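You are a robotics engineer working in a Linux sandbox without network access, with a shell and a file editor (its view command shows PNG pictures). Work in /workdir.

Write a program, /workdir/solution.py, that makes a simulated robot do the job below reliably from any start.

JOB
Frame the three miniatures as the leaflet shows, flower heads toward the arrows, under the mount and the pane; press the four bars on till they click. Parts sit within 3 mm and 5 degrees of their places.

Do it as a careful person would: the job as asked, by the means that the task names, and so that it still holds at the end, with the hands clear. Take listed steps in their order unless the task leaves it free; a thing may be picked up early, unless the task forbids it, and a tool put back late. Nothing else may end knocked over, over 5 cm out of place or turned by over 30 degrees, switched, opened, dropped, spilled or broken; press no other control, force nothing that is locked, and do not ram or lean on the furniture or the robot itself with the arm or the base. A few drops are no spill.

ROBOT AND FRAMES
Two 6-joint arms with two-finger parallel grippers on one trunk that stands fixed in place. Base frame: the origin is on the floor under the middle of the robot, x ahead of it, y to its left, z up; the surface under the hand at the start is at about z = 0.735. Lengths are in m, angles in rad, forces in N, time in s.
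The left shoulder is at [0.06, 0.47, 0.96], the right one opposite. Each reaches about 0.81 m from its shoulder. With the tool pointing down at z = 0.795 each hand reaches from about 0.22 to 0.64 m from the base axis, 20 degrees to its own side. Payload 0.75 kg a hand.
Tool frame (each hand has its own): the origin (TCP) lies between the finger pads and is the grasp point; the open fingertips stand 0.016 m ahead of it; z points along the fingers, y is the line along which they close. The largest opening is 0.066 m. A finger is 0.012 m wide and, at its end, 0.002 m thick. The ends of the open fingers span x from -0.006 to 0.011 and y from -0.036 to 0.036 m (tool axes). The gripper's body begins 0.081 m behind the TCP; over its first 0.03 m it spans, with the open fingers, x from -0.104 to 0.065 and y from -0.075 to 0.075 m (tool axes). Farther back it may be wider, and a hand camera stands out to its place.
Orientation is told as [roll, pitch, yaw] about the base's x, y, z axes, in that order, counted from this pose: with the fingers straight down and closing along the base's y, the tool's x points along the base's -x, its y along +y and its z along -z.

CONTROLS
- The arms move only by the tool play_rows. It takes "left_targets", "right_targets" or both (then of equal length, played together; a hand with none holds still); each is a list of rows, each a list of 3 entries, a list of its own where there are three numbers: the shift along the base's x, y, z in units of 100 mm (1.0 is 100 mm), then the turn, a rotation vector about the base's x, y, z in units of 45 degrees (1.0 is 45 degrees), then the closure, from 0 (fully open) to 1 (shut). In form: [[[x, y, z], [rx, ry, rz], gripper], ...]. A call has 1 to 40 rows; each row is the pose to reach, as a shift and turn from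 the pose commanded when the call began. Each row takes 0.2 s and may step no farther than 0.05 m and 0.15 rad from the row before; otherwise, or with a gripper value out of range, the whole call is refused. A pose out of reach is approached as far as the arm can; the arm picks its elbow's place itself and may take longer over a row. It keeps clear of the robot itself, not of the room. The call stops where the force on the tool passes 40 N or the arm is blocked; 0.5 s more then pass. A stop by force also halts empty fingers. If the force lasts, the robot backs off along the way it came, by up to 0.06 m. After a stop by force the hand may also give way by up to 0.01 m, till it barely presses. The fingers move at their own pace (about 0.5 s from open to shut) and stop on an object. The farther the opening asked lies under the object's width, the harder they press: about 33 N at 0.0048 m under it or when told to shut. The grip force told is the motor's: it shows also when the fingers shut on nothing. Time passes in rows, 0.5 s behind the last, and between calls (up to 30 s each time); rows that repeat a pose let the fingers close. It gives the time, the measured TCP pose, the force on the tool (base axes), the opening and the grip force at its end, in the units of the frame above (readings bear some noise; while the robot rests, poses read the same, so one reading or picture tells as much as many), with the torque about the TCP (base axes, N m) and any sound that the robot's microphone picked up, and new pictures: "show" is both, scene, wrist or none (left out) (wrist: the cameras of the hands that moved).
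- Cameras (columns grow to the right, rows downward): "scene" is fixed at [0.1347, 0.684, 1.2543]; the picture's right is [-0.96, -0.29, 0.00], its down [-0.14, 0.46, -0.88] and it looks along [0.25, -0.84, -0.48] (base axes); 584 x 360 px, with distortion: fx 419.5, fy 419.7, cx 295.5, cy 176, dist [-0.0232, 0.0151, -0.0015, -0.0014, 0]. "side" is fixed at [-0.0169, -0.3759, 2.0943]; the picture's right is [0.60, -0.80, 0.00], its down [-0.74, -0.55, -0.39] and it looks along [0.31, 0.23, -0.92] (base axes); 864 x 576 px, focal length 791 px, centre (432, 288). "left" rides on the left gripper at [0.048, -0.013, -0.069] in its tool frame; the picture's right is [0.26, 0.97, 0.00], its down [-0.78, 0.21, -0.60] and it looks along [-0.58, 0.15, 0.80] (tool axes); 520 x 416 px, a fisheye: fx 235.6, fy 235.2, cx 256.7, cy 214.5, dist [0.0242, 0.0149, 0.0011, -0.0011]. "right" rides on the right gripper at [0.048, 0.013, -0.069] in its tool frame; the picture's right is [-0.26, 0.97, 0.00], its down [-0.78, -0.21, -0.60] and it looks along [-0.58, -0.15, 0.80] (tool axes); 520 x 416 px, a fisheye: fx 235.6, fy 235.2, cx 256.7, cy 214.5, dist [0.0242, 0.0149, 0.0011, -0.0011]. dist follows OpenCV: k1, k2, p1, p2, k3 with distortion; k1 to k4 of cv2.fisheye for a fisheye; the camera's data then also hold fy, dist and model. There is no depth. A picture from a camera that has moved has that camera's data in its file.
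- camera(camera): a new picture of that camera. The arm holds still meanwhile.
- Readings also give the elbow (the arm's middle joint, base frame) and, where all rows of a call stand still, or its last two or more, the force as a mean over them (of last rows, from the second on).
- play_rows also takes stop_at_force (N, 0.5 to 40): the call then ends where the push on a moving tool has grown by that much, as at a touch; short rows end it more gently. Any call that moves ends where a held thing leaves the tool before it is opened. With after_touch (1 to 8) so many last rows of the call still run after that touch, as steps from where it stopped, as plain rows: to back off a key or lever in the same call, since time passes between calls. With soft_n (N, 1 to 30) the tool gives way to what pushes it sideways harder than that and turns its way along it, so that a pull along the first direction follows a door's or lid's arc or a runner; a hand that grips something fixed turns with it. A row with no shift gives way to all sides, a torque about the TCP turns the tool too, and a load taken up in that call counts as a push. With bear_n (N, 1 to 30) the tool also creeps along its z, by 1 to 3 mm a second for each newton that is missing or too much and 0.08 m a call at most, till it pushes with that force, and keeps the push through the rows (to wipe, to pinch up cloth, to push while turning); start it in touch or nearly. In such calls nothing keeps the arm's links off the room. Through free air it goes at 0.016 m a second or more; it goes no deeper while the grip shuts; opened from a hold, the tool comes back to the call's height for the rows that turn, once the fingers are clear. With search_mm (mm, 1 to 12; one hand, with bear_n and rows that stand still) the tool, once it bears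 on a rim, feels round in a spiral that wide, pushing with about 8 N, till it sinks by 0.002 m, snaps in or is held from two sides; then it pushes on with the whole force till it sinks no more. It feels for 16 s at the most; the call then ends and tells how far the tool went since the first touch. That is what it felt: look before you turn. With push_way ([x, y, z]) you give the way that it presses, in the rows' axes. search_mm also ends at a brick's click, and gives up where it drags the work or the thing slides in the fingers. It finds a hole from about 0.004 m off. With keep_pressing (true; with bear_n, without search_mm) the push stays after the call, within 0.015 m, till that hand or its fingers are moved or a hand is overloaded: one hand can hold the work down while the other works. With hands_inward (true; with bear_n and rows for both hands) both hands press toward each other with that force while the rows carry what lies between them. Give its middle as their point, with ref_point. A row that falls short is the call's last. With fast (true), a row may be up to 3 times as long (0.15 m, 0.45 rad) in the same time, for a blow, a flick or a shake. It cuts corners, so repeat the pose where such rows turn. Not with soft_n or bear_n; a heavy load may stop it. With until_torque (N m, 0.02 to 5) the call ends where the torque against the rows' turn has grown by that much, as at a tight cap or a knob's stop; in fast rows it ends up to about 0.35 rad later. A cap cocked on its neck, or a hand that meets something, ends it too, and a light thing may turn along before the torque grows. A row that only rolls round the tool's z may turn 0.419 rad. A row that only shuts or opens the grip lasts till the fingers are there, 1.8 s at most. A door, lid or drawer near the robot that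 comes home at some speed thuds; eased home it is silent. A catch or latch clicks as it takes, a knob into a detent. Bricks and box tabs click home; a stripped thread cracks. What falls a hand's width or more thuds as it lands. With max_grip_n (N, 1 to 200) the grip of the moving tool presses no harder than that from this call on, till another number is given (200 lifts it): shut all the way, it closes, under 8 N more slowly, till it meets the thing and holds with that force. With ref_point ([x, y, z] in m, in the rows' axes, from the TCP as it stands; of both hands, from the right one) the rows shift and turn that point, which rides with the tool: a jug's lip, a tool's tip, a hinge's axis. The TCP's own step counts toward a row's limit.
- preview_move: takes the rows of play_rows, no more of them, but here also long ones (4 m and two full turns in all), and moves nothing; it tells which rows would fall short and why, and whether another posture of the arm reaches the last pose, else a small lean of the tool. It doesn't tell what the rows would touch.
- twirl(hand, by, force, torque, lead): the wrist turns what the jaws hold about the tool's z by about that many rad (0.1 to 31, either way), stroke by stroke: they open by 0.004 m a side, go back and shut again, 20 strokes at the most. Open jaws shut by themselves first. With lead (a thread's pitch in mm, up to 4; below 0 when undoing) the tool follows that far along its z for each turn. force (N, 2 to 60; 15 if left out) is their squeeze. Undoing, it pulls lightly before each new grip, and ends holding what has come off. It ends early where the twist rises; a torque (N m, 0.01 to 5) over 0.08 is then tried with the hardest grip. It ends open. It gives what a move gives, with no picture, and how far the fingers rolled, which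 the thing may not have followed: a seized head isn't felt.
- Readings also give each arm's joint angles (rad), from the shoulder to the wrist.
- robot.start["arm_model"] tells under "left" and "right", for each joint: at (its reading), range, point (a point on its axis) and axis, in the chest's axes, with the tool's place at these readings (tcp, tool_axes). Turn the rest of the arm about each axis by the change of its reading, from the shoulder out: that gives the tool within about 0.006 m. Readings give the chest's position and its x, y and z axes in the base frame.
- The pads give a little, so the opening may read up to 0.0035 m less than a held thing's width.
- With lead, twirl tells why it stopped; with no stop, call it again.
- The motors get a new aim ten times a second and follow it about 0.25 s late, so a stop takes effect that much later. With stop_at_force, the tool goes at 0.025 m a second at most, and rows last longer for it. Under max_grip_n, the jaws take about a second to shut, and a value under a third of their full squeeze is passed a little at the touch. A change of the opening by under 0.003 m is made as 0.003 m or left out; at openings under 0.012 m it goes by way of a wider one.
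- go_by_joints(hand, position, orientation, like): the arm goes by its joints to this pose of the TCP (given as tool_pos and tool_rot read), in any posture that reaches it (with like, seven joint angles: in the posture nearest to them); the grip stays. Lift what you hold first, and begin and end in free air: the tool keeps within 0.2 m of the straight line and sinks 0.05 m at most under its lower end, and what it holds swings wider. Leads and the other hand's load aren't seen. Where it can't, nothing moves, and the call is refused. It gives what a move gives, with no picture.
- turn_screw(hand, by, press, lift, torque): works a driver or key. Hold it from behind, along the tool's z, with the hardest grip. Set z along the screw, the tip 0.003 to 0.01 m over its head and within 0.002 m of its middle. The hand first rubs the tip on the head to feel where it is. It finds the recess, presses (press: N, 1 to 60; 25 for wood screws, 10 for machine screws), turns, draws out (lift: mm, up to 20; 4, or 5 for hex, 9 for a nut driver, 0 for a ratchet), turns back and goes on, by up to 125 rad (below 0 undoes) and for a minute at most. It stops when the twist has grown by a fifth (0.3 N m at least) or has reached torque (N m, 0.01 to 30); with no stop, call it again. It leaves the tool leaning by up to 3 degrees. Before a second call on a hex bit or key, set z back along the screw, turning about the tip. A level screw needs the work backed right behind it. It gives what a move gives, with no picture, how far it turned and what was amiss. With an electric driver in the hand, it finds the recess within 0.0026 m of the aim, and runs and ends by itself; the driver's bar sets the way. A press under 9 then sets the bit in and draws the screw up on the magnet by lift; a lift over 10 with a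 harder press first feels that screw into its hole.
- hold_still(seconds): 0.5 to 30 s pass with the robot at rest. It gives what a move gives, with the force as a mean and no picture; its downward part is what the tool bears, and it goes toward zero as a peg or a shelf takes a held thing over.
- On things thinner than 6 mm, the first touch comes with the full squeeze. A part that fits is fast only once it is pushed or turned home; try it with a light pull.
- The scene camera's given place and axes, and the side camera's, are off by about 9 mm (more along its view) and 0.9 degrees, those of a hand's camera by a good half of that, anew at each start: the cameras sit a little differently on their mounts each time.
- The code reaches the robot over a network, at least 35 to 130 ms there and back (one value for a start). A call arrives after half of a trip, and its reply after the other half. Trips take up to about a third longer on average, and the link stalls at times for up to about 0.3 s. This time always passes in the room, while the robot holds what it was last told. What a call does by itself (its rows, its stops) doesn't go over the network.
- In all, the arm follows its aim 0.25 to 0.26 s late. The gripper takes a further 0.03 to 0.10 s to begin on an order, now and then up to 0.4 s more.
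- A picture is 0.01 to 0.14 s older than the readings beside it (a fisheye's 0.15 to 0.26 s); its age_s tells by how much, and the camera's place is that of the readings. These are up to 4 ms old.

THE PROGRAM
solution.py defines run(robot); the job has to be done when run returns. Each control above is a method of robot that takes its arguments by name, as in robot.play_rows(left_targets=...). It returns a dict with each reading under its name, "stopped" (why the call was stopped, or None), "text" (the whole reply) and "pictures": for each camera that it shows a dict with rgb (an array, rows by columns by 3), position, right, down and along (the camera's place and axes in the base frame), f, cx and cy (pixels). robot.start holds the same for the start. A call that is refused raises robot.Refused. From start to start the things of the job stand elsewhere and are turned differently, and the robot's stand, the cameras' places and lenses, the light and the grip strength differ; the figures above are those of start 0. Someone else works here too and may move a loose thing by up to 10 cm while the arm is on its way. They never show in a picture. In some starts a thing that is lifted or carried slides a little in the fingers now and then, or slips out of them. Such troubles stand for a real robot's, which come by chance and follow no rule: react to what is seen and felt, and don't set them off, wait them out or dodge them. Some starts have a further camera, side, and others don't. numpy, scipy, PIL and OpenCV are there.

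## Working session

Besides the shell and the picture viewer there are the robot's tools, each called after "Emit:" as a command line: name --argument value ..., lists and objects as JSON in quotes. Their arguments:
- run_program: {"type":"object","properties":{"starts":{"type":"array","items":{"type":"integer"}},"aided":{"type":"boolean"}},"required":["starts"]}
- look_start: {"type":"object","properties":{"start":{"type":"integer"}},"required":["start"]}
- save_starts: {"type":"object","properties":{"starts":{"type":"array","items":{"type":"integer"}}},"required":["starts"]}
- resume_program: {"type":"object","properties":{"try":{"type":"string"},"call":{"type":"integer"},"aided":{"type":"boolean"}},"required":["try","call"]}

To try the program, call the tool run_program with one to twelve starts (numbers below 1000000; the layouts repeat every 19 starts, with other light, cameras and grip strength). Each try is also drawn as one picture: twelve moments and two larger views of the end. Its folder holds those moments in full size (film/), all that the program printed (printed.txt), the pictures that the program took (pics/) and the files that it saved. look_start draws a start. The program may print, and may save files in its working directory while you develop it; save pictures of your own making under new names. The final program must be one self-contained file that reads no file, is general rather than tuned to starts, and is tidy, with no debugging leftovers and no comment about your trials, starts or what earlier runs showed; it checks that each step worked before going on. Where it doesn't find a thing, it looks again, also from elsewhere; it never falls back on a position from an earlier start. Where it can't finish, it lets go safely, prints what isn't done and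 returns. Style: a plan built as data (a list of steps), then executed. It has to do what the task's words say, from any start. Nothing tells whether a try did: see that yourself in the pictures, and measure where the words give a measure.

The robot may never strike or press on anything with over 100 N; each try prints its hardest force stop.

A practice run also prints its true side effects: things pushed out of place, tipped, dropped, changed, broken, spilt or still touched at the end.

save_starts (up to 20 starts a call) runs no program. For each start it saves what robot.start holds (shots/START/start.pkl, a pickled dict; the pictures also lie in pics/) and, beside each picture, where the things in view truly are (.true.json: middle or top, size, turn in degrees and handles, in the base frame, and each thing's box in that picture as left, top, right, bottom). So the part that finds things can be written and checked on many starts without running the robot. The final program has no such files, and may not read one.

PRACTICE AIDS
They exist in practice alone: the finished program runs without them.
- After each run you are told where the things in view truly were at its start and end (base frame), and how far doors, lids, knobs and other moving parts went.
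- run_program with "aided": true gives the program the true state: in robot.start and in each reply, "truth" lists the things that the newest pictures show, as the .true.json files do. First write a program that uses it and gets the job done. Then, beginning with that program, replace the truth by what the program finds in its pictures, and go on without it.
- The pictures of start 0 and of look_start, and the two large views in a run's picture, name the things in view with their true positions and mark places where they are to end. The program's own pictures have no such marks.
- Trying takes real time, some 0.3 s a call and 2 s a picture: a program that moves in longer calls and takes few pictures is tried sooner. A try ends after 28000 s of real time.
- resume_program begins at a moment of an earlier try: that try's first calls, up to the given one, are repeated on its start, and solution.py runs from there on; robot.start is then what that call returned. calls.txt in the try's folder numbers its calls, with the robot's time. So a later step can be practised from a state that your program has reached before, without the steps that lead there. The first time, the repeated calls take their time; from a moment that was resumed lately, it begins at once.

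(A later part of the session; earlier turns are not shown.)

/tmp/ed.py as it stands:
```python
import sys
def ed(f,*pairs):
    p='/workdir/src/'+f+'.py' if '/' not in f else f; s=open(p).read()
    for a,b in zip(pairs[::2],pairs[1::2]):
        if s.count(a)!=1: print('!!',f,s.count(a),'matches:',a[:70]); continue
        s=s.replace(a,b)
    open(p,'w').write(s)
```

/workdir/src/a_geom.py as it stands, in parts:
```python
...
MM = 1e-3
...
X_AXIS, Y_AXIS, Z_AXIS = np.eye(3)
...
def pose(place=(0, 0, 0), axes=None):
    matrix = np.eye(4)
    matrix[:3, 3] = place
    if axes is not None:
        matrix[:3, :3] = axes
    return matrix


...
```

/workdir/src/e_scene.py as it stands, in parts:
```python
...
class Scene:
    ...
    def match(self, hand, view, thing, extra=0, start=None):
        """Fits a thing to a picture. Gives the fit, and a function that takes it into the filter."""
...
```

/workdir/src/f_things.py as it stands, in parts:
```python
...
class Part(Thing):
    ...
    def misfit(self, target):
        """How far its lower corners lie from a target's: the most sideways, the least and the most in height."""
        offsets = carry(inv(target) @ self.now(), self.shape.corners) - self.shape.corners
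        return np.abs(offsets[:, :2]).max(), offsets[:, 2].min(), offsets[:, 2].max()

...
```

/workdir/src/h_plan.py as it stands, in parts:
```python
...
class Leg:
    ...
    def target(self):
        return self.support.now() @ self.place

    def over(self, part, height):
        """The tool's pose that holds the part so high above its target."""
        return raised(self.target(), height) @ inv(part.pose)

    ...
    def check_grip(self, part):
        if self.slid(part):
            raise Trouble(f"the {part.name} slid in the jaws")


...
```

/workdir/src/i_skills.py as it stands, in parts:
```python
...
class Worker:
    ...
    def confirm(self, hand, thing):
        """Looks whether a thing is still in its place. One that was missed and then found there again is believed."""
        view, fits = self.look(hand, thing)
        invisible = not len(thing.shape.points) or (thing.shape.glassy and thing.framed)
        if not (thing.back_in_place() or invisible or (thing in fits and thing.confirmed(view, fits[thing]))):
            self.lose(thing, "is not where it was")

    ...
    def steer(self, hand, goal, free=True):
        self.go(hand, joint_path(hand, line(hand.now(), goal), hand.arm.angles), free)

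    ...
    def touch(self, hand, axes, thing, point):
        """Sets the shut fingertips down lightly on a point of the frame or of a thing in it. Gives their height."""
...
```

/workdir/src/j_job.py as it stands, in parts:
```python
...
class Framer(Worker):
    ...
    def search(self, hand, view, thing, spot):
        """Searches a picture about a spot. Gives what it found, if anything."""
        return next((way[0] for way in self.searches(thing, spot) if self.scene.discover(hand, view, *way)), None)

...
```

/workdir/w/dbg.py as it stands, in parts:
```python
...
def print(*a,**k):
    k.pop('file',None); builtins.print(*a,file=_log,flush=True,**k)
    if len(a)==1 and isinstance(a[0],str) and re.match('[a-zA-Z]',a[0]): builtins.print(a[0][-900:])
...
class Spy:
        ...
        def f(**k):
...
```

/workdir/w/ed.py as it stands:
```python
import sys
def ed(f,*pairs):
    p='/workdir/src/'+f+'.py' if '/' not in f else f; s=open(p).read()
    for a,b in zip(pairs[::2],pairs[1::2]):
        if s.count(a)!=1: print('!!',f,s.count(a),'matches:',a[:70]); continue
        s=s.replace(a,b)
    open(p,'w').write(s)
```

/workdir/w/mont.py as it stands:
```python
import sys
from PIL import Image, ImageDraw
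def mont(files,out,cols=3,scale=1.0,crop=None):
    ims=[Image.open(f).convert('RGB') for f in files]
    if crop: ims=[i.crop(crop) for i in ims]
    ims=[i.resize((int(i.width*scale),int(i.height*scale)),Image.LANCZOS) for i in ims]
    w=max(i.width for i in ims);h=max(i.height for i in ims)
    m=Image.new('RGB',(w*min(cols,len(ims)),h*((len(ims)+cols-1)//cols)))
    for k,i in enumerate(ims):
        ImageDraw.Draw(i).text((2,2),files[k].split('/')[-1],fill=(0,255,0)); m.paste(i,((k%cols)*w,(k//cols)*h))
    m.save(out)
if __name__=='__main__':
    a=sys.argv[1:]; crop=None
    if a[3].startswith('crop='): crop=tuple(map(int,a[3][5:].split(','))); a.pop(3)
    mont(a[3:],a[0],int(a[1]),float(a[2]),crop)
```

```bash
cd /workdir; sed -n 247,282p runs/025_start104/log.txt | cut -c1-200; for r in runs/0{14,15,16,17,20,21,25}_start*; do [ -f $r/log.txt ] && python3 - $r <<'E'
import sys,re
L=open(sys.argv[1]+'/log.txt').read().split('\n')
z=[];on=False
for i,l in enumerate(L):
    if l.startswith('== touch frame'): on=True
    elif l.startswith('=='): on=False
    m=re.search(r'tips \[(.*?)\] z ([\d.]+) F \[.*, (.*)\]',l)
    if m and on: z.append((float(m[2]),float(m[3])))
tr=[l.split('pane')[1] for l in L if 'TRUTH clear pane' in l]
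if z: print(sys.argv[1][5:],'depth',['%.2f(%.0f,%.0f)'%(z[0][0]-q[0],z[0][1],q[1]) for q in z[1:]],tr[-2:])
E
done
```

```text
== lay pane left grip [ 4.3  0.1 12.3] lean 1 roll 0 on frame from [422.  349.6 778.2] to [337.8  55.4 756.9]
 L116 t=496 c338 n0 pane=:43/0.97 frame:173/0.90
     held [0. 0. 0.] [-0. -0. -0.]  part [-0.9 -0.3 41.8] [-0.1  0.1  0.1] F [0.1 1.4 3.9] w 58.8
 L117 t=497 c340 n0 pane!:0/0.00x0.00 frame:167/0.89x0.79
     held [0. 0. 0.] [-0. -0. -0.]  part [-0.1  0.4 16.3] [-0.   0.1 -0.2] F [ 1.2 -1.7  3.7] w 58.8
 L118 t=501 c344 n3 pane!:0/0.00x0.00 frame:172/0.90
     held [0. 0. 0.] [-0. -0. -0.]  part [-0.1 -0.3  5.7] [-0.4  0.3 -0.2] F [-2.   3.1 -1.8] w 58.8
 L119 t=502 c346 n1 pane!:0/0.00x0.00 frame:162/0.88x0.73
     held [0. 0. 0.] [-0. -0. -0.]  part [0.8 0.5 3.5] [ 0.1 -0.2  0. ] F [ 5.9 -9.4  0.9] w 58.8
 L120 t=504 c348 n1 pane!:0/0.00x0.00 frame:167/0.90x0.79
     held [0. 0. 0.] [-0. -0. -0.]  part [0.8 0.5 3. ] [ 0.1 -0.4  0. ] F [-3.8  5.7  5.4] w 58.8
 L121 t=505 c350 n1 pane!:0/0.00x0.00 frame:172/0.94
     held [0. 0. 0.] [-0. -0. -0.]  part [0.8 0.5 2.8] [ 0.1 -0.4 -0. ] F [-3.   5.1  6.1] w 58.8
 L122 t=507 c352 n1 pane!:0/0.00x0.00 frame:169/0.92
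     held [0. 0. 0.] [-0. -0. -0.]  part [0.8 0.6 2.8] [ 0.1 -0.4  0. ] F [-3.7  4.8  6.3] w 58.8
   ->lower False
 L123 t=515 c361 n8 pane!:0/0.00x0.00 frame:167/0.91
     held [0. 0. 0.] [-0. -0. -0.]  part [0.2 0.3 7. ] [ 0.1 -0.2 -0.1] F [ 0.7 -1.2 -1.3] w 58.8
 L124 t=516 c363 n1 pane!:0/0.00x0.00 frame:167/0.90x0.79
     held [0. 0. 0.] [-0. -0. -0.]  part [0.5 1.  4.3] [ 0.3 -0.3 -0.1] F [-2.1  3.5  3.1] w 58.8
 L125 t=518 c365 n1 pane!:0/0.00x0.00 frame:168/0.92
     held [0. 0. 0.] [-0. -0. -0.]  part [0.3 0.2 2.9] [ 0.1 -0.2 -0.1] F [ 0.1 -1.7  5.5] w 58.8
   ->lower True
   TRUTH clear pane [344.  58. 760.] -98.0 1
 L126 t=521 c368 n0 frame:177/0.88 pane!:0/0.00x0.00  part [ 0.2 -0.4  0. ] [-0.  -0.  -0.2] F [-1.4  0.8 -7.5] w 66.0
== touch frame [ 30. -39.  25.] left lean 0
 L127 t=523 c370 n0 frame:124/0.85 pane!:0/0.00
 L128 t=525 c372 n0 frame:98/0.78 pane!:0/0.00
   tips [ 30.4 -38.8  24.7] z 24.75 F [-2.9, 4.0, 10.4]
== touch frame [ 0.  0. 24.] left lean 0
 L129 t=532 c379 n5 frame:124/0.89 pane!:0/0.00
 L130 t=535 c383 n0 frame:114/0.98 pane!:0/0.00
   tips [ 1.3  1.1 24.2] z 24.21 F [-1.1, 1.0, 10.0]

 L131 t=542 c390 n5 frame:124/0.97 pane!:0/0.00
== pick first long bar right grip [-28.7   0.   19. ] lean 10 roll 0 on table from [ 354.4 -228.8  741.4] to [ 354.4 -228.8  741.4]
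015_start60 depth ['1.84(7,6)'] [' [393. 104. 747.] -87.0 0', ' [ 519. -136.  758.] -90.0 0']
015_start62 depth ['0.86(6,9)'] [' [411. -72. 758.] -91.0 0']
015_start64 depth ['0.80(8,7)'] [' [472.  78. 758.] -95.0 0']
015_start67 depth ['1.36(12,9)'] [' [361.  64. 758.] 85.0 0']
015_start69 depth ['0.91(9,10)'] [' [444. -87. 758.] -82.0 0']
015_start73 depth ['-0.09(9,7)', '-0.39(9,6)', '-0.23(9,5)', '-0.82(9,7)'] []
016_start76 depth ['1.30(10,6)'] [' [ 453. -127.  758.] -81.0 0']
016_start92 depth ['1.48(6,7)'] [' [516. -30. 760.] -90.0 1']
017_start78 depth ['1.14(12,12)'] [' [ 416. -121.  758.] -86.0 0']
017_start82 depth ['1.04(5,9)'] [' [498. -73. 758.] -94.0 0']
017_start84 depth ['-0.21(9,10)', '0.95(9,8)'] [' [397.  63. 758.] 93.0 0', ' [404.  61. 758.] 94.0 0']
017_start89 depth ['1.17(9,6)'] [' [465. -33. 758.] -88.0 0']
017_start93 depth ['1.09(10,10)'] [' [ 433. -128.  758.] -98.0 0']
017_start94 depth ['1.81(7,7)'] [' [482.  27. 758.] 91.0 0']
021_start87 depth ['1.17(9,9)'] [' [425. 114. 747.] -89.0 0', ' [ 490. -132.  758.] -107.0 0']
021_start94 depth ['1.51(7,6)'] [' [485.  25. 758.] 92.0 0']
025_start104 depth ['0.54(10,10)'] [' [346.  64. 760.] -98.0 1', ' [350.  55. 758.] -98.0 0']
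025_start109 depth ['0.33(7,9)', '1.88(7,3)'] [' [470.  64. 760.] -90.0 1']
025_start110 depth ['1.40(7,6)'] [' [405.  17. 758.] 104.0 0']
025_start80 depth ['1.14(4,2)'] [' [496. -24. 758.] -92.0 0']
025_start96 depth ['1.35(10,8)'] [' [404. -31. 758.] -85.0 0']
025_start99 depth ['1.28(9,5)'] [' [495. -25. 758.] -92.0 0']
```

```bash
cd /workdir/w; python3 - <<'E'
from ed import ed
ed('j_job','''        for size in np.array([3, 5, 8, 0]) * MM:
            depth = level - self.touch(hand, axes, frame, middle)
            if depth > 0.4 * MM or not size:
''','''        for enough, size in np.array([(1, 3), (0.7, 5), (0.5, 8), (0.4, 0)]) * MM:
            depth = level - self.touch(hand, axes, frame, middle)
            if depth > enough or not size:
''','if depth <= 0.4 * MM:','if depth <= enough:')
E
cd ..; sed -n 413,522p runs/025_start110/log.txt | cut -c1-150 | grep -v '^ L' | head -70;  sed -n 614,636p runs/025_start110/log.txt | cut -c1-150
```

```text
== pick first short bar left grip [11.4  0.  19. ] lean 5 roll 0 on table from [233.7  36.  736. ] to [233.7  36.  736. ]
     tool [-1.5 -1.  74.7] [-2.9 -3.4 -0.3] w 32.3
     tool [ 0.6  2.  29.1] [ 0.   0.4 -0.1] w 32.3
     tool [ 0.   0.3 14. ] [ 0.8  0.3 -0. ] w 32.3
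     tool [0.8 0.3 0.4] [0.8 0.2 0.2] w 32.3
     tool [0.8 0.2 0.5] [0.9 0.4 0.2] w 32.3
     held [-0.   0.2 -0.7] [0.4 1.5 0.4] w 20.2
     held [-0.   0.2 -0.7] [0.4 1.5 0.4] w 20.2
== lay first short bar left grip [11.5  0.2 19.8] lean 6 roll -0 on frame from [233.3  35.9 765.6] to [380.9 112.6 760.4]
     held [ 0.  0. -0.] [0. 0. 0.]  part [-0.6  1.  53.2] [-0.   0.2 -0.1] F [ 10.9 -11.   -3.4] w 20.2
     held [ 0.  0. -0.] [0. 0. 0.]  part [-1.2 -0.2 27.3] [-0.2 -0.2  0.1] F [ 1.1 -1.6  4.7] w 20.2
     held [ 0.  0. -0.] [0. 0. 0.]  part [ 0.2 -0.1 14.3] [ 0.2 -0.3 -0. ] F [ 0.3 -0.6 -1.3] w 20.2
     held [ 0.  0. -0.] [0. 0. 0.]  part [ 0.4 -0.4 13.1] [ 0.1 -0.3 -0.1] F [-6.9  5.3  7.2] w 20.2
     held [ 0.  0. -0.] [0. 0. 0.]  part [ 0.8 -0.9 12.8] [ 0.  -0.4 -0. ] F [-4.6  4.   8.2] w 20.2
     held [ 0.  0. -0.] [0. 0. 0.]  part [ 0.8 -1.  12.6] [ 0.  -0.4 -0. ] F [-8.9  7.9  5.7] w 20.2
   ->lower False
     held [ 0.  0. -0.] [0. 0. 0.]  part [ 0.2 -0.1 16.5] [ 0.6 -0.5 -0.1] F [ 3.  -1.6 -0.7] w 20.2
     held [ 0.  0. -0.] [0. 0. 0.]  part [ 0.3 -0.8 13.1] [ 0.4 -0.5 -0.1] F [-3.4  3.4  3.1] w 20.2
     held [ 0.  0. -0.] [0. 0. 0.]  part [ 0.1 -0.6 10.6] [ 0.2 -0.7 -0.1] F [ 8.9 -9.3  3.2] w 20.2
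     held [ 0.  0. -0.] [0. 0. 0.]  part [ 0.1 -0.7 10.5] [ 0.2 -0.8  0. ] F [-3.7  3.9  8.4] w 20.2
     held [ 0.  0. -0.] [0. 0. 0.]  part [ 0.1 -0.8 10.5] [ 0.1 -0.8 -0. ] F [-5.2  4.5  9.8] w 20.2
   ->lower False
     held [ 0.  0. -0.] [0. 0. 0.]  part [ 0.4  0.6 16.1] [ 0.3 -0.2 -0. ] F [-3.7  5.1 -1.2] w 20.2
     held [ 0.  0. -0.] [0. 0. 0.]  part [-0.3 -1.1 13. ] [-0.1 -0.   0.1] F [-4.2  3.4  3.8] w 20.2
     held [ 0.  0. -0.] [0. 0. 0.]  part [-0.3 -0.1 11. ] [ 0.3 -0.1  0.1] F [-6.1  6.6  5.6] w 20.2
     held [ 0.  0. -0.] [0. 0. 0.]  part [-0.2 -0.1 10.9] [ 0.3 -0.2  0.1] F [-7.8  7.6  7.2] w 20.2
     held [ 0.  0. -0.] [0. 0. 0.]  part [-0.2 -0.2 10.8] [ 0.3 -0.3  0.1] F [-5.3  4.6  8.5] w 20.2
   ->lower False
     held [ 0.  0. -0.] [0. 0. 0.]  part [-0.4 -0.1 14.8] [ 0.3 -0.2  0.1] F [-3.1  2.3 -0.9] w 20.2
     held [ 0.  0. -0.] [0. 0. 0.]  part [ 0.5 -1.2 10.9] [-0.  -0.2 -0.3] F [-7.2  6.   3.2] w 20.2
     held [ 0.  0. -0.] [0. 0. 0.]  part [ 0.6 -1.3 10.8] [ 0.2 -0.1  0.1] F [-10.8   9.6   7.6] w 20.2
     held [ 0.  0. -0.] [0. 0. 0.]  part [ 0.6 -1.3 10.9] [ 0.2 -0.  -0.1] F [-6.2  5.2  7.9] w 20.2
   ->lower False
     held [ 0.  0. -0.] [0. 0. 0.]  part [ 1.  -0.3 15.7] [ 0.3 -0.6 -0.1] F [ 5.2 -3.8 -0.8] w 20.2
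     held [ 0.  0. -0.] [0. 0. 0.]  part [ 1.2 -0.2 11.4] [ 0.5 -0.5 -0.1] F [-9.6  9.6  1.9] w 20.2
     held [ 0.  0. -0.] [0. 0. 0.]  part [ 0.9 -0.4 10.2] [ 0.4 -0.6  0. ] F [ 6.2 -4.8  4.5] w 20.2
     held [ 0.  0. -0.] [0. 0. 0.]  part [ 0.8 -0.6 10. ] [ 0.3 -0.6  0.2] F [-1.2  2.5 11.5] w 20.2
     held [ 0.  0. -0.] [0. 0. 0.]  part [ 0.8 -0.6  9.9] [ 0.3 -0.7  0.2] F [-5.2  6.3 10.8] w 20.2
   ->lower False
     held [ 0.  0. -0.] [0. 0. 0.]  part [ 0.3 -0.7  9.9] [-0.1 -0.4 -0. ] F [-8.7  8.9  7.4] w 20.2
     held [ 0.  0. -0.] [0. 0. 0.]  part [-0.7 -0.1  9.5] [0.1 0.1 0.1] F [-7.4  7.2  6. ] w 20.2
     held [ 0.  0. -0.] [0. 0. 0.]  part [-0.7 -0.1  9.2] [0.1 0.1 0. ] F [-5.7  5.8 11. ] w 20.2
     held [ 0.  0. -0.] [0. 0. 0.]  part [-0.6 -0.1  9. ] [0.1 0.1 0. ] F [-9.9 10.2 12.6] w 20.2
   ->lower False
     held [ 0.  0. -0.] [0. 0. 0.]  part [-0.7 -0.1  9.1] [0.2 0.  0.1] F [ 0.8  0.3 -1. ] w 20.2
     held [ 0.  0. -0.] [0. 0. 0.]  part [-0.5 -0.2  9. ] [ 0.2 -0.1  0.1] F [-4.8  5.7 12.5] w 20.2
     held [ 0.  0. -0.] [0. 0. 0.]  part [-0.5 -0.3  9. ] [ 0.2 -0.2  0. ] F [-4.6  4.8 11. ] w 20.2
   ->lower False
     held [ 0.  0. -0.] [0. 0. 0.]  part [ 0.1 -0.2  9.3] [ 0.1 -0.2  0.2] F [-0.8  0.  -1.5] w 20.2
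     held [ 0.  0. -0.] [0. 0. 0.]  part [0.5 0.1 9.3] [ 0.2 -0.5  0.1] F [ 5.7 -7.4  1.5] w 20.2
     held [ 0.  0. -0.] [0. 0. 0.]  part [ 0.1 -0.   9.2] [ 0.  -0.5  0.1] F [-3.3  1.9 11. ] w 20.2
     held [ 0.  0. -0.] [0. 0. 0.]  part [-0.1 -0.1  9.1] [ 0.  -0.6  0.2] F [-5.8  3.9 10.8] w 20.2
   ->lower False
     held [ 0.  0. -0.] [0. 0. 0.]  part [-0.3  0.3  9.5] [0.3 0.1 0.1] F [ 1.  -2.6 -0.6] w 20.2
     held [ 0.  0. -0.] [0. 0. 0.]  part [-0.5  0.3  9.2] [ 0.3 -0.2  0. ] F [ 4.9 -3.7 -1.2] w 20.2
     held [ 0.  0. -0.] [0. 0. 0.]  part [-0.4 -0.3  9.2] [ 0.  -0.1  0.2] F [-11.9  10.7   8.8] w 20.2
     held [ 0.  0. -0.] [0. 0. 0.]  part [-0.5 -0.5  8.9] [-0.2  0.   0.3] F [ 6.8 -7.2  7.2] w 20.2
   ->lower False
== lay first short bar left grip [11.5  0.2 19.8] lean 6 roll -0 on table from [383.  111.1 769.3] to [260. -20. 735.]
     held [-2.1 -0.1  1.7] [-0.1  9.4 -0.2]  part [ 2.2  0.7 39.2] [ 0.  -9.4 -0.2] F [ 0.7 -1.2  4.3] w 20.2
lay the first short bar in: the first short bar slid in the jaws
== lay first short bar left grip [13.4  0.1 17.8] lean 16 roll -0 on frame from [261.  -17.9 774.2] to [383.3 111.7 760.3]
== lay first short bar left grip [14.5 -0.  16.5] lean 23 roll -0 on frame from [261.3 -18.3 775. ] to [385.3 111.2 760.3]
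 L272 t=954 c873 n0 fshort=:58/0.94x0.76 frame:218/0.98
     held [0. 0. 0.] [-0. -0. -0.]  part [-0.5  0.6 52. ] [ 0.1 -0.  -0.3] F [  7.4 -11.1  -3.9] w 20.2
 L273 t=957 c877 n0 fshort=:62/1.00 frame:270/0.99
     held [0. 0. 0.] [-0. -0. -0.]  part [ 1.1  0.9 24.2] [ 0.  -0.3 -0.4] F [ 0.5 -2.1  4.5] w 20.2
 L274 t=958 c879 n1 fshort:58/0.94x0.76 frame:271/0.98
     held [ 0.5 -0.  -0.4] [-0.   0.4 -0. ]  part [ 0.9 -0.3 13.8] [-0.2 -0.5  0.1] F [-3.5  2.5  5.1] w 20.2
 L275 t=961 c883 n1 fshort:61/0.98 frame:262/0.96
     held [-0.1 -0.  -0.6] [ 0.   0.7 -0.1]  part [-0.9  0.1 14.1] [-0.2 -0.5 -0.1] F [-0.9  1.5 -1.6] w 20.2
 L276 t=964 c888 n2 fshort=:56/0.90x0.65 frame:261/0.98
     held [-0.1 -0.  -0.6] [ 0.   0.7 -0.1]  part [-0.2  0.4 15.3] [-0.3 -0.1  0.1] F [-0.1 -0.5 -1.3] w 20.2
 L277 t=966 c890 n1 fshort:58/0.94x0.76 frame:268/0.97
     held [ 0.3 -0.  -0.6] [ 0.   1.  -0.1]  part [ 0.7  1.  13. ] [ 0.4 -0.3 -0. ] F [ 3.1 -6.9  0.6] w 20.2
 L278 t=967 c892 n1 fshort=:62/1.00 frame:272/0.97
     held [ 0.3 -0.  -0.6] [ 0.   1.  -0.1]  part [ 0.3 -0.8  8.6] [-0.2 -0.2 -0.1] F [-5.1  8.6  3.7] w 20.2
 L279 t=968 c894 n1 fshort:62/1.00 frame:276/0.98
     held [ 0.1 -0.  -0.9] [ 0.1  1.2 -0.1]  part [-0.3 -0.   4.8] [ 0.1 -0.4  0. ] F [-3.8  5.1  5.4] w 20.2
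 L280 t=971 c898 n1 fshort=:62/1.00 frame:272/0.97
     held [ 0.1 -0.  -0.9] [ 0.1  1.2 -0.1]  part [ 0.1 -0.4  1.2] [-0.  -0.5  0.2] F [-4.3  5.7  3.7] w 20.2
   ->lower True
   TRUTH short frame bar [383. 115. 768.] 103.0 0
 L281 t=974 c901 n0 frame:269/0.98 fshort:59/0.99(1.1mm,0.6d)  part [ 0.  -0.3  0.9] [-0.1 -0.1 -0.9] F [ 1.4  1.1 -7.3] w 28.1
== touch first short bar [ 0.   0.  13.2] left lean 0
```

```bash
cd /workdir; sed -n 428,522p runs/025_start110/log.txt | grep '^ L' | cut -c1-100 | awk '{printf "%s %s %s | ", $1,$5,$6; if (NR%3==0) print ""}'; python3 w/mont.py w/a.png 3 0.9 crop=250,250,800,700 runs/025_start110/L{190,194,210,228,229,275}.jpg
```

```text
L191 fshort=:62/1.00 frame:293/1.00 | L192 fshort=:62/1.00 frame:232/0.98 | L193 fshort=:54/0.87x0.59 frame:216/0.98 | 
L194 fshort=:55/0.89x0.59 frame:213/0.97 | L195 fshort=:55/0.89x0.59 frame:214/0.97 | L196 fshort=:55/0.89x0.59 frame:214/0.97 | 
L197 fshort=:53/0.85x0.59 frame:221/1.00 | L198 fshort=:55/0.89x0.59 frame:209/0.95 | L199 fshort=:54/0.87x0.59 frame:215/0.99 | 
L200 fshort=:55/0.89x0.59 frame:210/0.97 | L201 fshort=:53/0.85x0.59 frame:212/0.98 | L202 fshort=:54/0.87x0.59 frame:219/0.99 | 
L203 fshort=:54/0.87x0.59 frame:222/1.00 | L204 fshort=:55/0.89x0.59 frame:202/0.94 | L205 fshort=:54/0.87x0.59 frame:202/0.94 | 
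L206 fshort=:55/0.89x0.59 frame:204/0.95 | L207 fshort=:54/0.87x0.59 frame:215/0.97 | L208 fshort=:54/0.87x0.59 frame:212/0.97 | 
L209 fshort=:54/0.87x0.59 frame:211/0.96 | L210 fshort=:53/0.85x0.59 frame:209/0.95 | L211 fshort=:55/0.89x0.59 frame:218/0.98 | 
L212 fshort=:55/0.89x0.59 frame:215/1.00 | L213 fshort=W:54/0.87x0.59(1.1mm,6.0d) frame:205/0.95 | L214 fshort=W:55/0.89x0.59(1.1mm,6.4d) frame:205/0.95 | 
L215 fshort=W:54/0.87x0.59(1.1mm,6.2d) frame:207/0.96 | L216 fshort=:52/0.84x0.59 frame:203/0.95 | L217 fshort=W:53/0.85x0.59(1.3mm,7.0d) frame:204/0.95 | 
L218 fshort=W:55/0.89x0.59(1.3mm,8.2d) frame:205/0.96 | L219 fshort=W:54/0.87x0.59(1.4mm,8.4d) frame:198/0.92 | L220 fshort=W:54/0.87x0.59(1.4mm,8.6d) frame:202/0.95 | 
L221 fshort=W:53/0.85x0.59(1.2mm,7.2d) frame:202/0.94 | L222 fshort=W:53/0.85x0.59(1.2mm,7.4d) frame:202/0.95 | L223 fshort=W:53/0.85x0.59(1.1mm,7.0d) frame:204/0.96 | 
L224 fshort=W:53/0.85x0.59(1.2mm,7.9d) frame:210/0.98 | L225 fshort=W:52/0.84x0.59(1.1mm,7.7d) frame:206/0.97 | L226 fshort=W:50/0.81x0.59(1.1mm,7.8d) frame:205/0.96 | 
L227 fshort=W:52/0.84x0.59(1.1mm,7.7d) frame:204/0.96 | L228 fshort=W:52/0.84x0.59(1.2mm,8.3d) frame:203/0.96 | L229 fshort=W:54/0.87x0.59(1.2mm,7.5d) frame:203/0.95 | 
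L230 fshort=W:53/0.85x0.59(1.2mm,7.7d) frame:211/0.98 | L231 fshortW:60/0.97(1.2mm,9.4d) frame:71/0.83 | 
```

View /workdir/w/a.png

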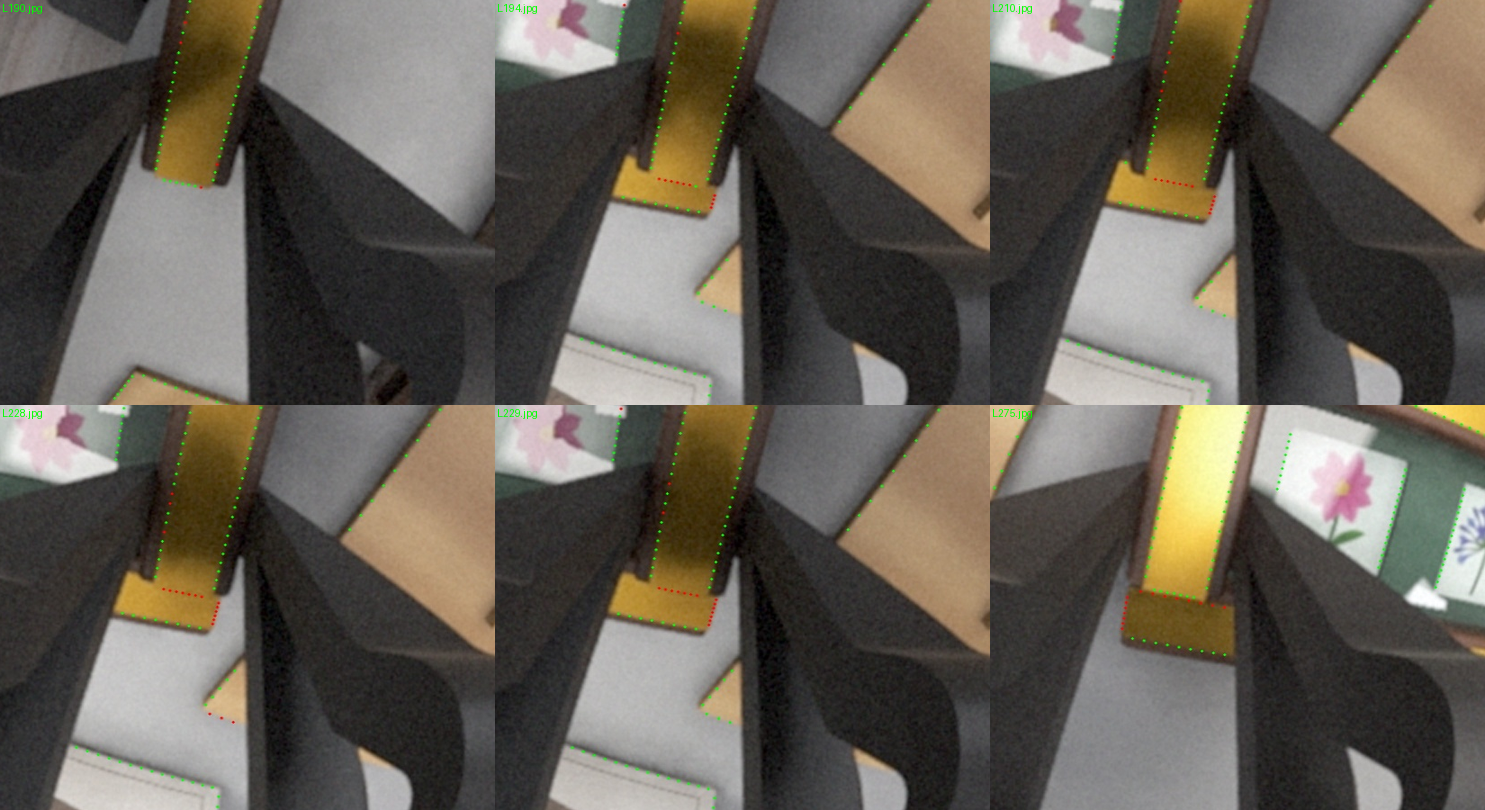

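```bash
cd /workdir/w; python3 - <<'E'
from ed import ed
ed('i_skills','''        leg.check_grip(part)
        self.steer(hand, leg.over(part, rims[0] + 0.014))
        self.confirm(hand, leg.support)
        for along in np.array([0, 0, 0, 0, 0.6, -0.6, 0, 1, -1]) * MM:
            aim = replace(leg, place=leg.place @ pose(along * X_AXIS))
            rim = next((rim for rim in rims if part.misfit(aim.target())[2] > rim - 2 * MM), rims[-1])
            for _ in range(3):
''','''        for along in np.array([0, 0, 0, 0.6, -0.6, 0, 1, -1, 0]) * MM:
            aim, rim = replace(leg, place=leg.place @ pose(along * X_AXIS)), rims[-1]
            if part.misfit(aim.target())[2] > rim + 1.5 * MM:
                rim = rims[0]
                leg.check_grip(part)
                self.steer(hand, aim.over(part, rim + 0.014))
                self.confirm(hand, leg.support)
            for _ in range(3):
''')
E
cd ..; python3 - <<'E'
import glob,re,collections
S=collections.defaultdict(list)
for f in sorted(glob.glob('runs/0*/log.txt')):
    if not 15<=int(f[5:8]) or int(f[5:8]) in(22,23,24): continue
    cur=None
    for l in open(f):
        if l.startswith('=='):
            m=re.match(r'== lay (.*?) (left|right).* on frame',l); cur=None
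            if m: cur=[]; S[m[1].split(' ',1)[-1]].append(cur)
        elif cur is not None and '->lower' in l: cur.append('T' if 'True' in l else 'f')
for k,v in S.items(): print(k,collections.Counter(''.join(x) for x in v).most_common())
E
sed -n 1,60p src/d_arm.py | grep -n "def \|class "; grep -n "def trunk_shape" -A14 src/b_shapes.py; grep -h "meet the robot" runs/0{15,16,17,20,21,25}*/log.txt | wc -l
```

```text
miniature [('T', 45), ('fT', 16), ('', 9), ('ffT', 4), ('ffffT', 3), ('ffff', 3), ('fffT', 3), ('fff', 2), ('ffffff', 1), ('f', 1)]
mount [('T', 19), ('ffT', 2), ('fT', 2), ('ffffffT', 1), ('', 1)]
pane [('T', 13), ('fT', 3), ('ffT', 2), ('', 1), ('fffT', 1), ('ffffT', 1)]
long bar [('T', 38), ('fT', 3), ('ffT', 1), ('fffT', 1)]
short bar [('T', 27), ('', 24), ('fT', 7), ('fffffffff', 3), ('ffffT', 3), ('f', 3), ('ff', 2), ('fff', 2), ('fffT', 1), ('ffT', 1), ('fffffffT', 1), ('ffffffffT', 1), ('ffffff', 1)]
8:def leaning_down(yaw, lean=0.0):
13:def heading(tool):
17:class Chain:
20:    def __init__(self, start, side):
29:    def wrist(self, tool):
32:    def posture(self, tool):
38:    def room(self, angles):
42:    def forward(self, angles):
53:    def levers(self, angles):
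58:    def inverse(self, goal, angles):
146:def trunk_shape():
147-    """The robot's own platform and the columns of its arms, in the base frame."""
148-    shape = Shape(plain=True)
149-    shape.box(0, 176, -800, 800, 0, 817)
150-    for side in (-470, 470):
151-        shape.box(0, 167, side - 112, side + 112, 0, 1100)
152-    return shape.done()
153-
154-
155-def board_shape(u=140.0, v=125.0, top=6.0, stands=False):
156-    """A board, bare or with the stands for the miniatures (toward -v) and the rails for the sheets."""
157-    shape = Shape(firm=0.25, plain=True)
158-    shape.box(-u, u, -v, v, 0, top)
159-    shape.rim(-u, u, -v, v, top, WOODEN, WOODEN, top, step=6)
160-    if stands:
6grep: runs/020*/log.txt: No such file or directory
```

```bash
cd /workdir; cat > w/st.py <<'E'
import glob,re,sys
for f in sorted(sum((glob.glob('runs/%s*/log.txt'%a) for a in sys.argv[1:]),[])):
    cur=None; S=[]
    for l in open(f):
        if l.startswith('=='):
            m=re.match(r'== lay (.*?) (left|right).* on (\w+)',l); cur=None
            if m: cur=[{'minia':'m','mount':'M','pane':'P','long ':'L','short':'S'}[m[1].split(' ',1)[-1][:5]]+('' if m[3]=='frame' else '~')]; S.append(cur)
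            if l.startswith('== touch'): S.append(['t'])
        elif cur is not None and '->lower' in l: cur.append('+' if 'True' in l else '-')
        elif re.match('(lay|press|feel|turn|find|read|bring).*:',l): S.append(['!'+l.split()[-1]+'!' if 'jaws' not in l else '!s'])
    print(f[5:-8],' '.join(''.join(x) for x in S).replace('t t','tt').replace('t t','tt'))
E
python3 w/st.py 015 016 017 021 025
```

```text
015_start60 m+ m~-------- m+ m~+ m+ !place! M~+ M+ P~+ P--+ tt L--+ t L+ t S+ t S+ t
015_start62 m+ m+ m~+ m+ M+ P+ tt L+ t L+ t S+ t S+ t
015_start64 m+ m+ m+ M+ P+ tt L+ t L+ t S !s S !s S+ t S !s S !s S+ t
015_start67 m~+ m+ m~+ m----+ m~+ m----+ M+ P--+ tt L+ t L+ t !was! S !s S !s S !s S+ t S+ t
015_start69 m-+ m+ m~+ m--+ M------+ P+ tt L+ t L+ t S+ t S+ t
015_start73 t !was! t !was! t m---- !s m~+ m---- !s m~+ m------ !s m~+ m---- !s m~+ t !was! t !was! t m !s m--- !s m~+ m !s m--- !s m~ !s m~+
016_start76 m+ m~+ m+ m~+ m+ M+ P+ tt L+ t L+ t S-+ t S+ t
016_start92 m+ m-+ m~+ m+ M+ P+ tt L+ t L+ t S--------- S~+ !grip! S+ t S~+ S-+ t
017_start78 m+ m~+ m+ m !s m+ M+ P-+ tt L+ t L+ t S----+ t S---+ t
017_start80 m !hand! !miniature! !miniature! !miniature!
017_start82 m---+ m~+ m+ m~+ m--+ M !hand! M+ P+ tt L+ t L-+ t S- !s S !s S- !s S-- !s S !s S- !s S !s S--+ t S~+ S-+ t
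017_start84 m+ m+ m--+ M+ P ttt !goal! !goal! L+ t L+ t S-------+ t S~+ S+ t
017_start87 m+ m~+ m+ m~+ m+ M~+ M--+ !s !pane! !pane! !pane!
017_start89 m-+ m+ m~+ m-+ M+ P---+ tt L-+ t L+ t S+ t S~+ S+ t
017_start93 m-+ m~+ m+ m-+ M+ P+ tt L+ t L+ t S--- !s S+ t S+ t
017_start94 m !hand! m !s m-+ m+ m-+ M+ P+ tt L+ t L+ t S+ t S !s S !s S !s S !s S !s S !s S !s S !s S !s S !s S !s S !s S !s S !s S~ S~+
021_start87 m----+ m~+ m-+ m~+ m--+ M~+ M+ P~+ P+ tt L+ t L+ t S+ t S~+ S+ t
021_start94 m+ m+ m+ M+ P+ tt L+ t L+ t S----+ t S-- !s S+ t
025_start104 m+ m~+ m-+ m~+ m~ !s m !s m+ M+ P-+ tt !was! L-+ ttt !was! tttt L+ tttt L+ t !goal! S+ t S+ t
025_start109 m+ m+ m+ M+ P-+ ttt L---+ t !was! L+ t S--- !s S-+ t S+ t
025_start110 m !was! m+ m-+ m-+ M--+ P----+ tt !goal! L+ t L+ t !goal! !goal! S--------- S~ !s S--------- S~ !s S+ t S-+ t
025_start80 m m- !s m-+ m~+ m-+ M-+ P+ tt L+ t L+ t S--------+ t S~+ S+ t
025_start96 m+ m+ m-+ M-+ P+ tt L+ t L+ t S------ !s S----+ t S-+ t
025_start99 m---+ m+ m~+ m+ M+ P+ tt L+ t L+ t S-+ t !was! S+ t
```

```bash
cd /workdir; grep -n hues runs/025_start96/log.txt | head -3; sed -n 1,12p runs/025_start96/log.txt | cut -c1-120
```

```text
6:   hues [[8.0, -1.0, 4.0], [1.0, 3.0, -3.0], [2.0, -13.0, 14.0]]
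 L1 t=7 c3 n0 
   found frame [401.9 -32.5 735. ] -86 tilt 0
 L2 t=11 c5 n0 frame:252/0.99
   found leaflet [561.2 -43.7 736.1] -92 tilt 75
 L3 t=15 c9 n0 frame:45/0.96(6.8mm,1.1d)
   hues [[8.0, -1.0, 4.0], [1.0, 3.0, -3.0], [2.0, -13.0, 14.0]]
 L4 t=19 c13 n0 frame:251/0.99
   found mount [403.1 263.2 748.7] -84 tilt 1
   found pink miniature [327.  174.4 743.8] -84 tilt 1
   found first short bar [ 275.5 -181.   738.9] -53 tilt 2
 L5 t=39 c15 n0 frame:234/0.97
   found first long bar [ 491.8 -154.9  741.8] -90 tilt 1
```

```bash
cd /workdir; python3 w/mont.py w/a.png 1 1.4 crop=100,0,1000,520 runs/025_start96/L003.jpg; grep -n "def bar_shape" -A32 src/b_shapes.py; grep -n "def frame_shape" -A40 src/b_shapes.py
```

```text
216:def bar_shape(u, inlaid=False, v=10.2, body=12.6, top=13.2, gold=6.4):
217-    """A bar before a light ground, or before the frame, where only its gilt strip stands out."""
218-    shape, step = Shape(firm=0.55), 3 if u > 50 else 2
219-    shape.box(-u, u, -v, v, 0, body)
220-    shape.rim(-u, u, -gold, gold, top, GOLDEN, sides="vV", step=step)
221-    shape.rim(-u, u, -gold, gold, top, GILT_END, sides="uU", step=1.5)
222-    if not inlaid:
223-        shape.rim(-u, u, -v, v, 0, UNSEEN, DARK, sides="vV", step=step)
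224-        shape.rim(-u, u, -v, v, 0, UNSEEN, DARK, sides="uU", step=1.5)
225-        shape.rim(-u, u, -v, v, body, DARK, BRIGHT, body, sides="vV", step=step)
226-    return shape.done()
227-
228-
229-def fallen_bar_shape(u, v, top):
230-    shape, step = Shape(firm=0.55), 3 if u > 50 else 2
231-    shape.box(-u, u, -v, v, 0, top)
232-    for sides, spacing in (("vV", step), ("uU", 1.5)):
233-        shape.rim(-u, u, -v, v, 0, UNSEEN, BROWN, sides=sides, step=spacing)
234-        shape.rim(-u, u, -v, v, top, BROWN, UNSEEN, sides=sides, step=spacing)
235-    return shape.done()
236-
237-
238-def fallen_bar_sketch(u, v=11.0, middle=8.0):
239-    """About the outline of a fallen bar from any side."""
240-    shape = Shape()
241-    shape.rim(-u, u, -v, v, middle, BROWN, sides="vV")
242-    shape.rim(-u, u, -v, v, middle, BROWN, sides="uU", step=1.2)
243-    return shape.done()
244-
245-
246-FINGERTIPS = np.array([3.8, 0.0, 16.0]) * MM
247-FINGER_SOLIDS = [np.array(corners) * MM for corners in (
248-    [(8.9, 0.2, 16), (-1.3, 0, 16), (18.4, 25.7, -36), (18.4, 5.2, -36), (-37.6, 10, -84), (-37.6, 28, -84)],
96:def frame_shape(length=112.35, width=47.15, wall=25.0, floor=13.8, spacer=19.4, rebate_u=96.0, rebate_v=31.0,
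97-                pitch=60.0, notch=13.2, pocket=21.9, label=19.9, label_z=14.0, arrow=12.35, base=1.7, tip=16.05):
98-    """The frame: u runs to the right, v toward the arrows' tips, z up from the table."""
99-    shape = Shape(firm=0.8)
100-    shape.box(-length, length, -width, width, 0, floor)
101-    middles = (-pitch, 0, pitch)
102-    cuts = [-length] + [middle + side * notch for middle in middles for side in (-1, 1)] + [length]
103-    for side, outer, inner in ((-1, "v", "V"), (1, "V", "v")):
104-        v0, v1 = sorted((side * rebate_v, side * width))
105-        for u0, u1 in zip(cuts[::2], cuts[1::2]):
106-            shape.box(u0, u1, v0, v1, floor, wall)
107-            shape.rim(u0, u1, v0, v1, wall, DARK, BRIGHT, wall, sides=outer)
108-            shape.rim(max(u0, -rebate_u), min(u1, rebate_u), v0, v1, wall, DARK, BRIGHT, wall - spacer, sides=inner)
109-            shape.rim(u0, u1, v0, v1, wall, UNSEEN, BRIGHT, wall - floor,
110-                      sides="u" * (u0 > -length) + "U" * (u1 < length))
111-        v0, v1 = sorted((side * pocket, side * rebate_v))
112-        for middle in middles:
113-            shape.rim(middle - notch, middle + notch, -width, width, floor, DARK, BRIGHT, floor, sides=outer)
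114-            for way, free in ((-1, "U"), (1, "u")):
115-                u0, u1 = sorted((middle + way * notch, middle + way * pocket))
116-                shape.box(u0, u1, v0, v1, floor, spacer)
117-                shape.rim(u0, u1, v0, v1, spacer, BRIGHT, BRIGHT, spacer - floor, sides=free)
118-                shape.rim(u0, u1, v0, v1, spacer, UNSEEN, BRIGHT, spacer - floor, sides=inner)
119-    for side, outer, inner in ((-1, "u", "U"), (1, "U", "u")):
120-        u0, u1 = sorted((side * rebate_u, side * length))
121-        shape.box(u0, u1, -rebate_v, rebate_v, floor, wall)
122-        shape.rim(u0, u1, -width, width, wall, DARK, BRIGHT, wall, sides=outer)
123-        shape.rim(u0, u1, -rebate_v, rebate_v, wall, DARK, BRIGHT, wall - spacer, sides=inner)
124-    cuts = [-rebate_u] + [middle + side * pocket for middle in middles for side in (-1, 1)] + [rebate_u]
125-    for u0, u1 in zip(cuts[::2], cuts[1::2]):
126-        shape.box(u0, u1, -rebate_v, rebate_v, floor, spacer)
127-        shape.rim(u0, u1, -pocket, pocket, spacer, UNSEEN, BRIGHT, spacer - floor,
128-                  sides="u" * (u0 > -rebate_u) + "U" * (u1 < rebate_u))
129-    for middle in middles:
130-        shape.rim(middle - label, middle + label, -label, label, label_z, BRIGHT)
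131-        corners = np.array([(middle - arrow, base, label_z), (middle + arrow, base, label_z), (middle, tip, label_z)])
132-        for start, end in zip(corners, np.roll(corners, -1, 0)):
133-            shape.edge(start, end, unit(np.cross(end - start, Z_AXIS)), DARK, step=2)
134-    for u, v in itertools.product((-1, 1), repeat=2):
135-        for pin_u, pin_v in ((85 * u, 37 * v), (102 * u, 15 * v)):
136-            shape.box(pin_u - 3, pin_u + 3, pin_v - 3, pin_v + 3, wall, wall + 6)
```

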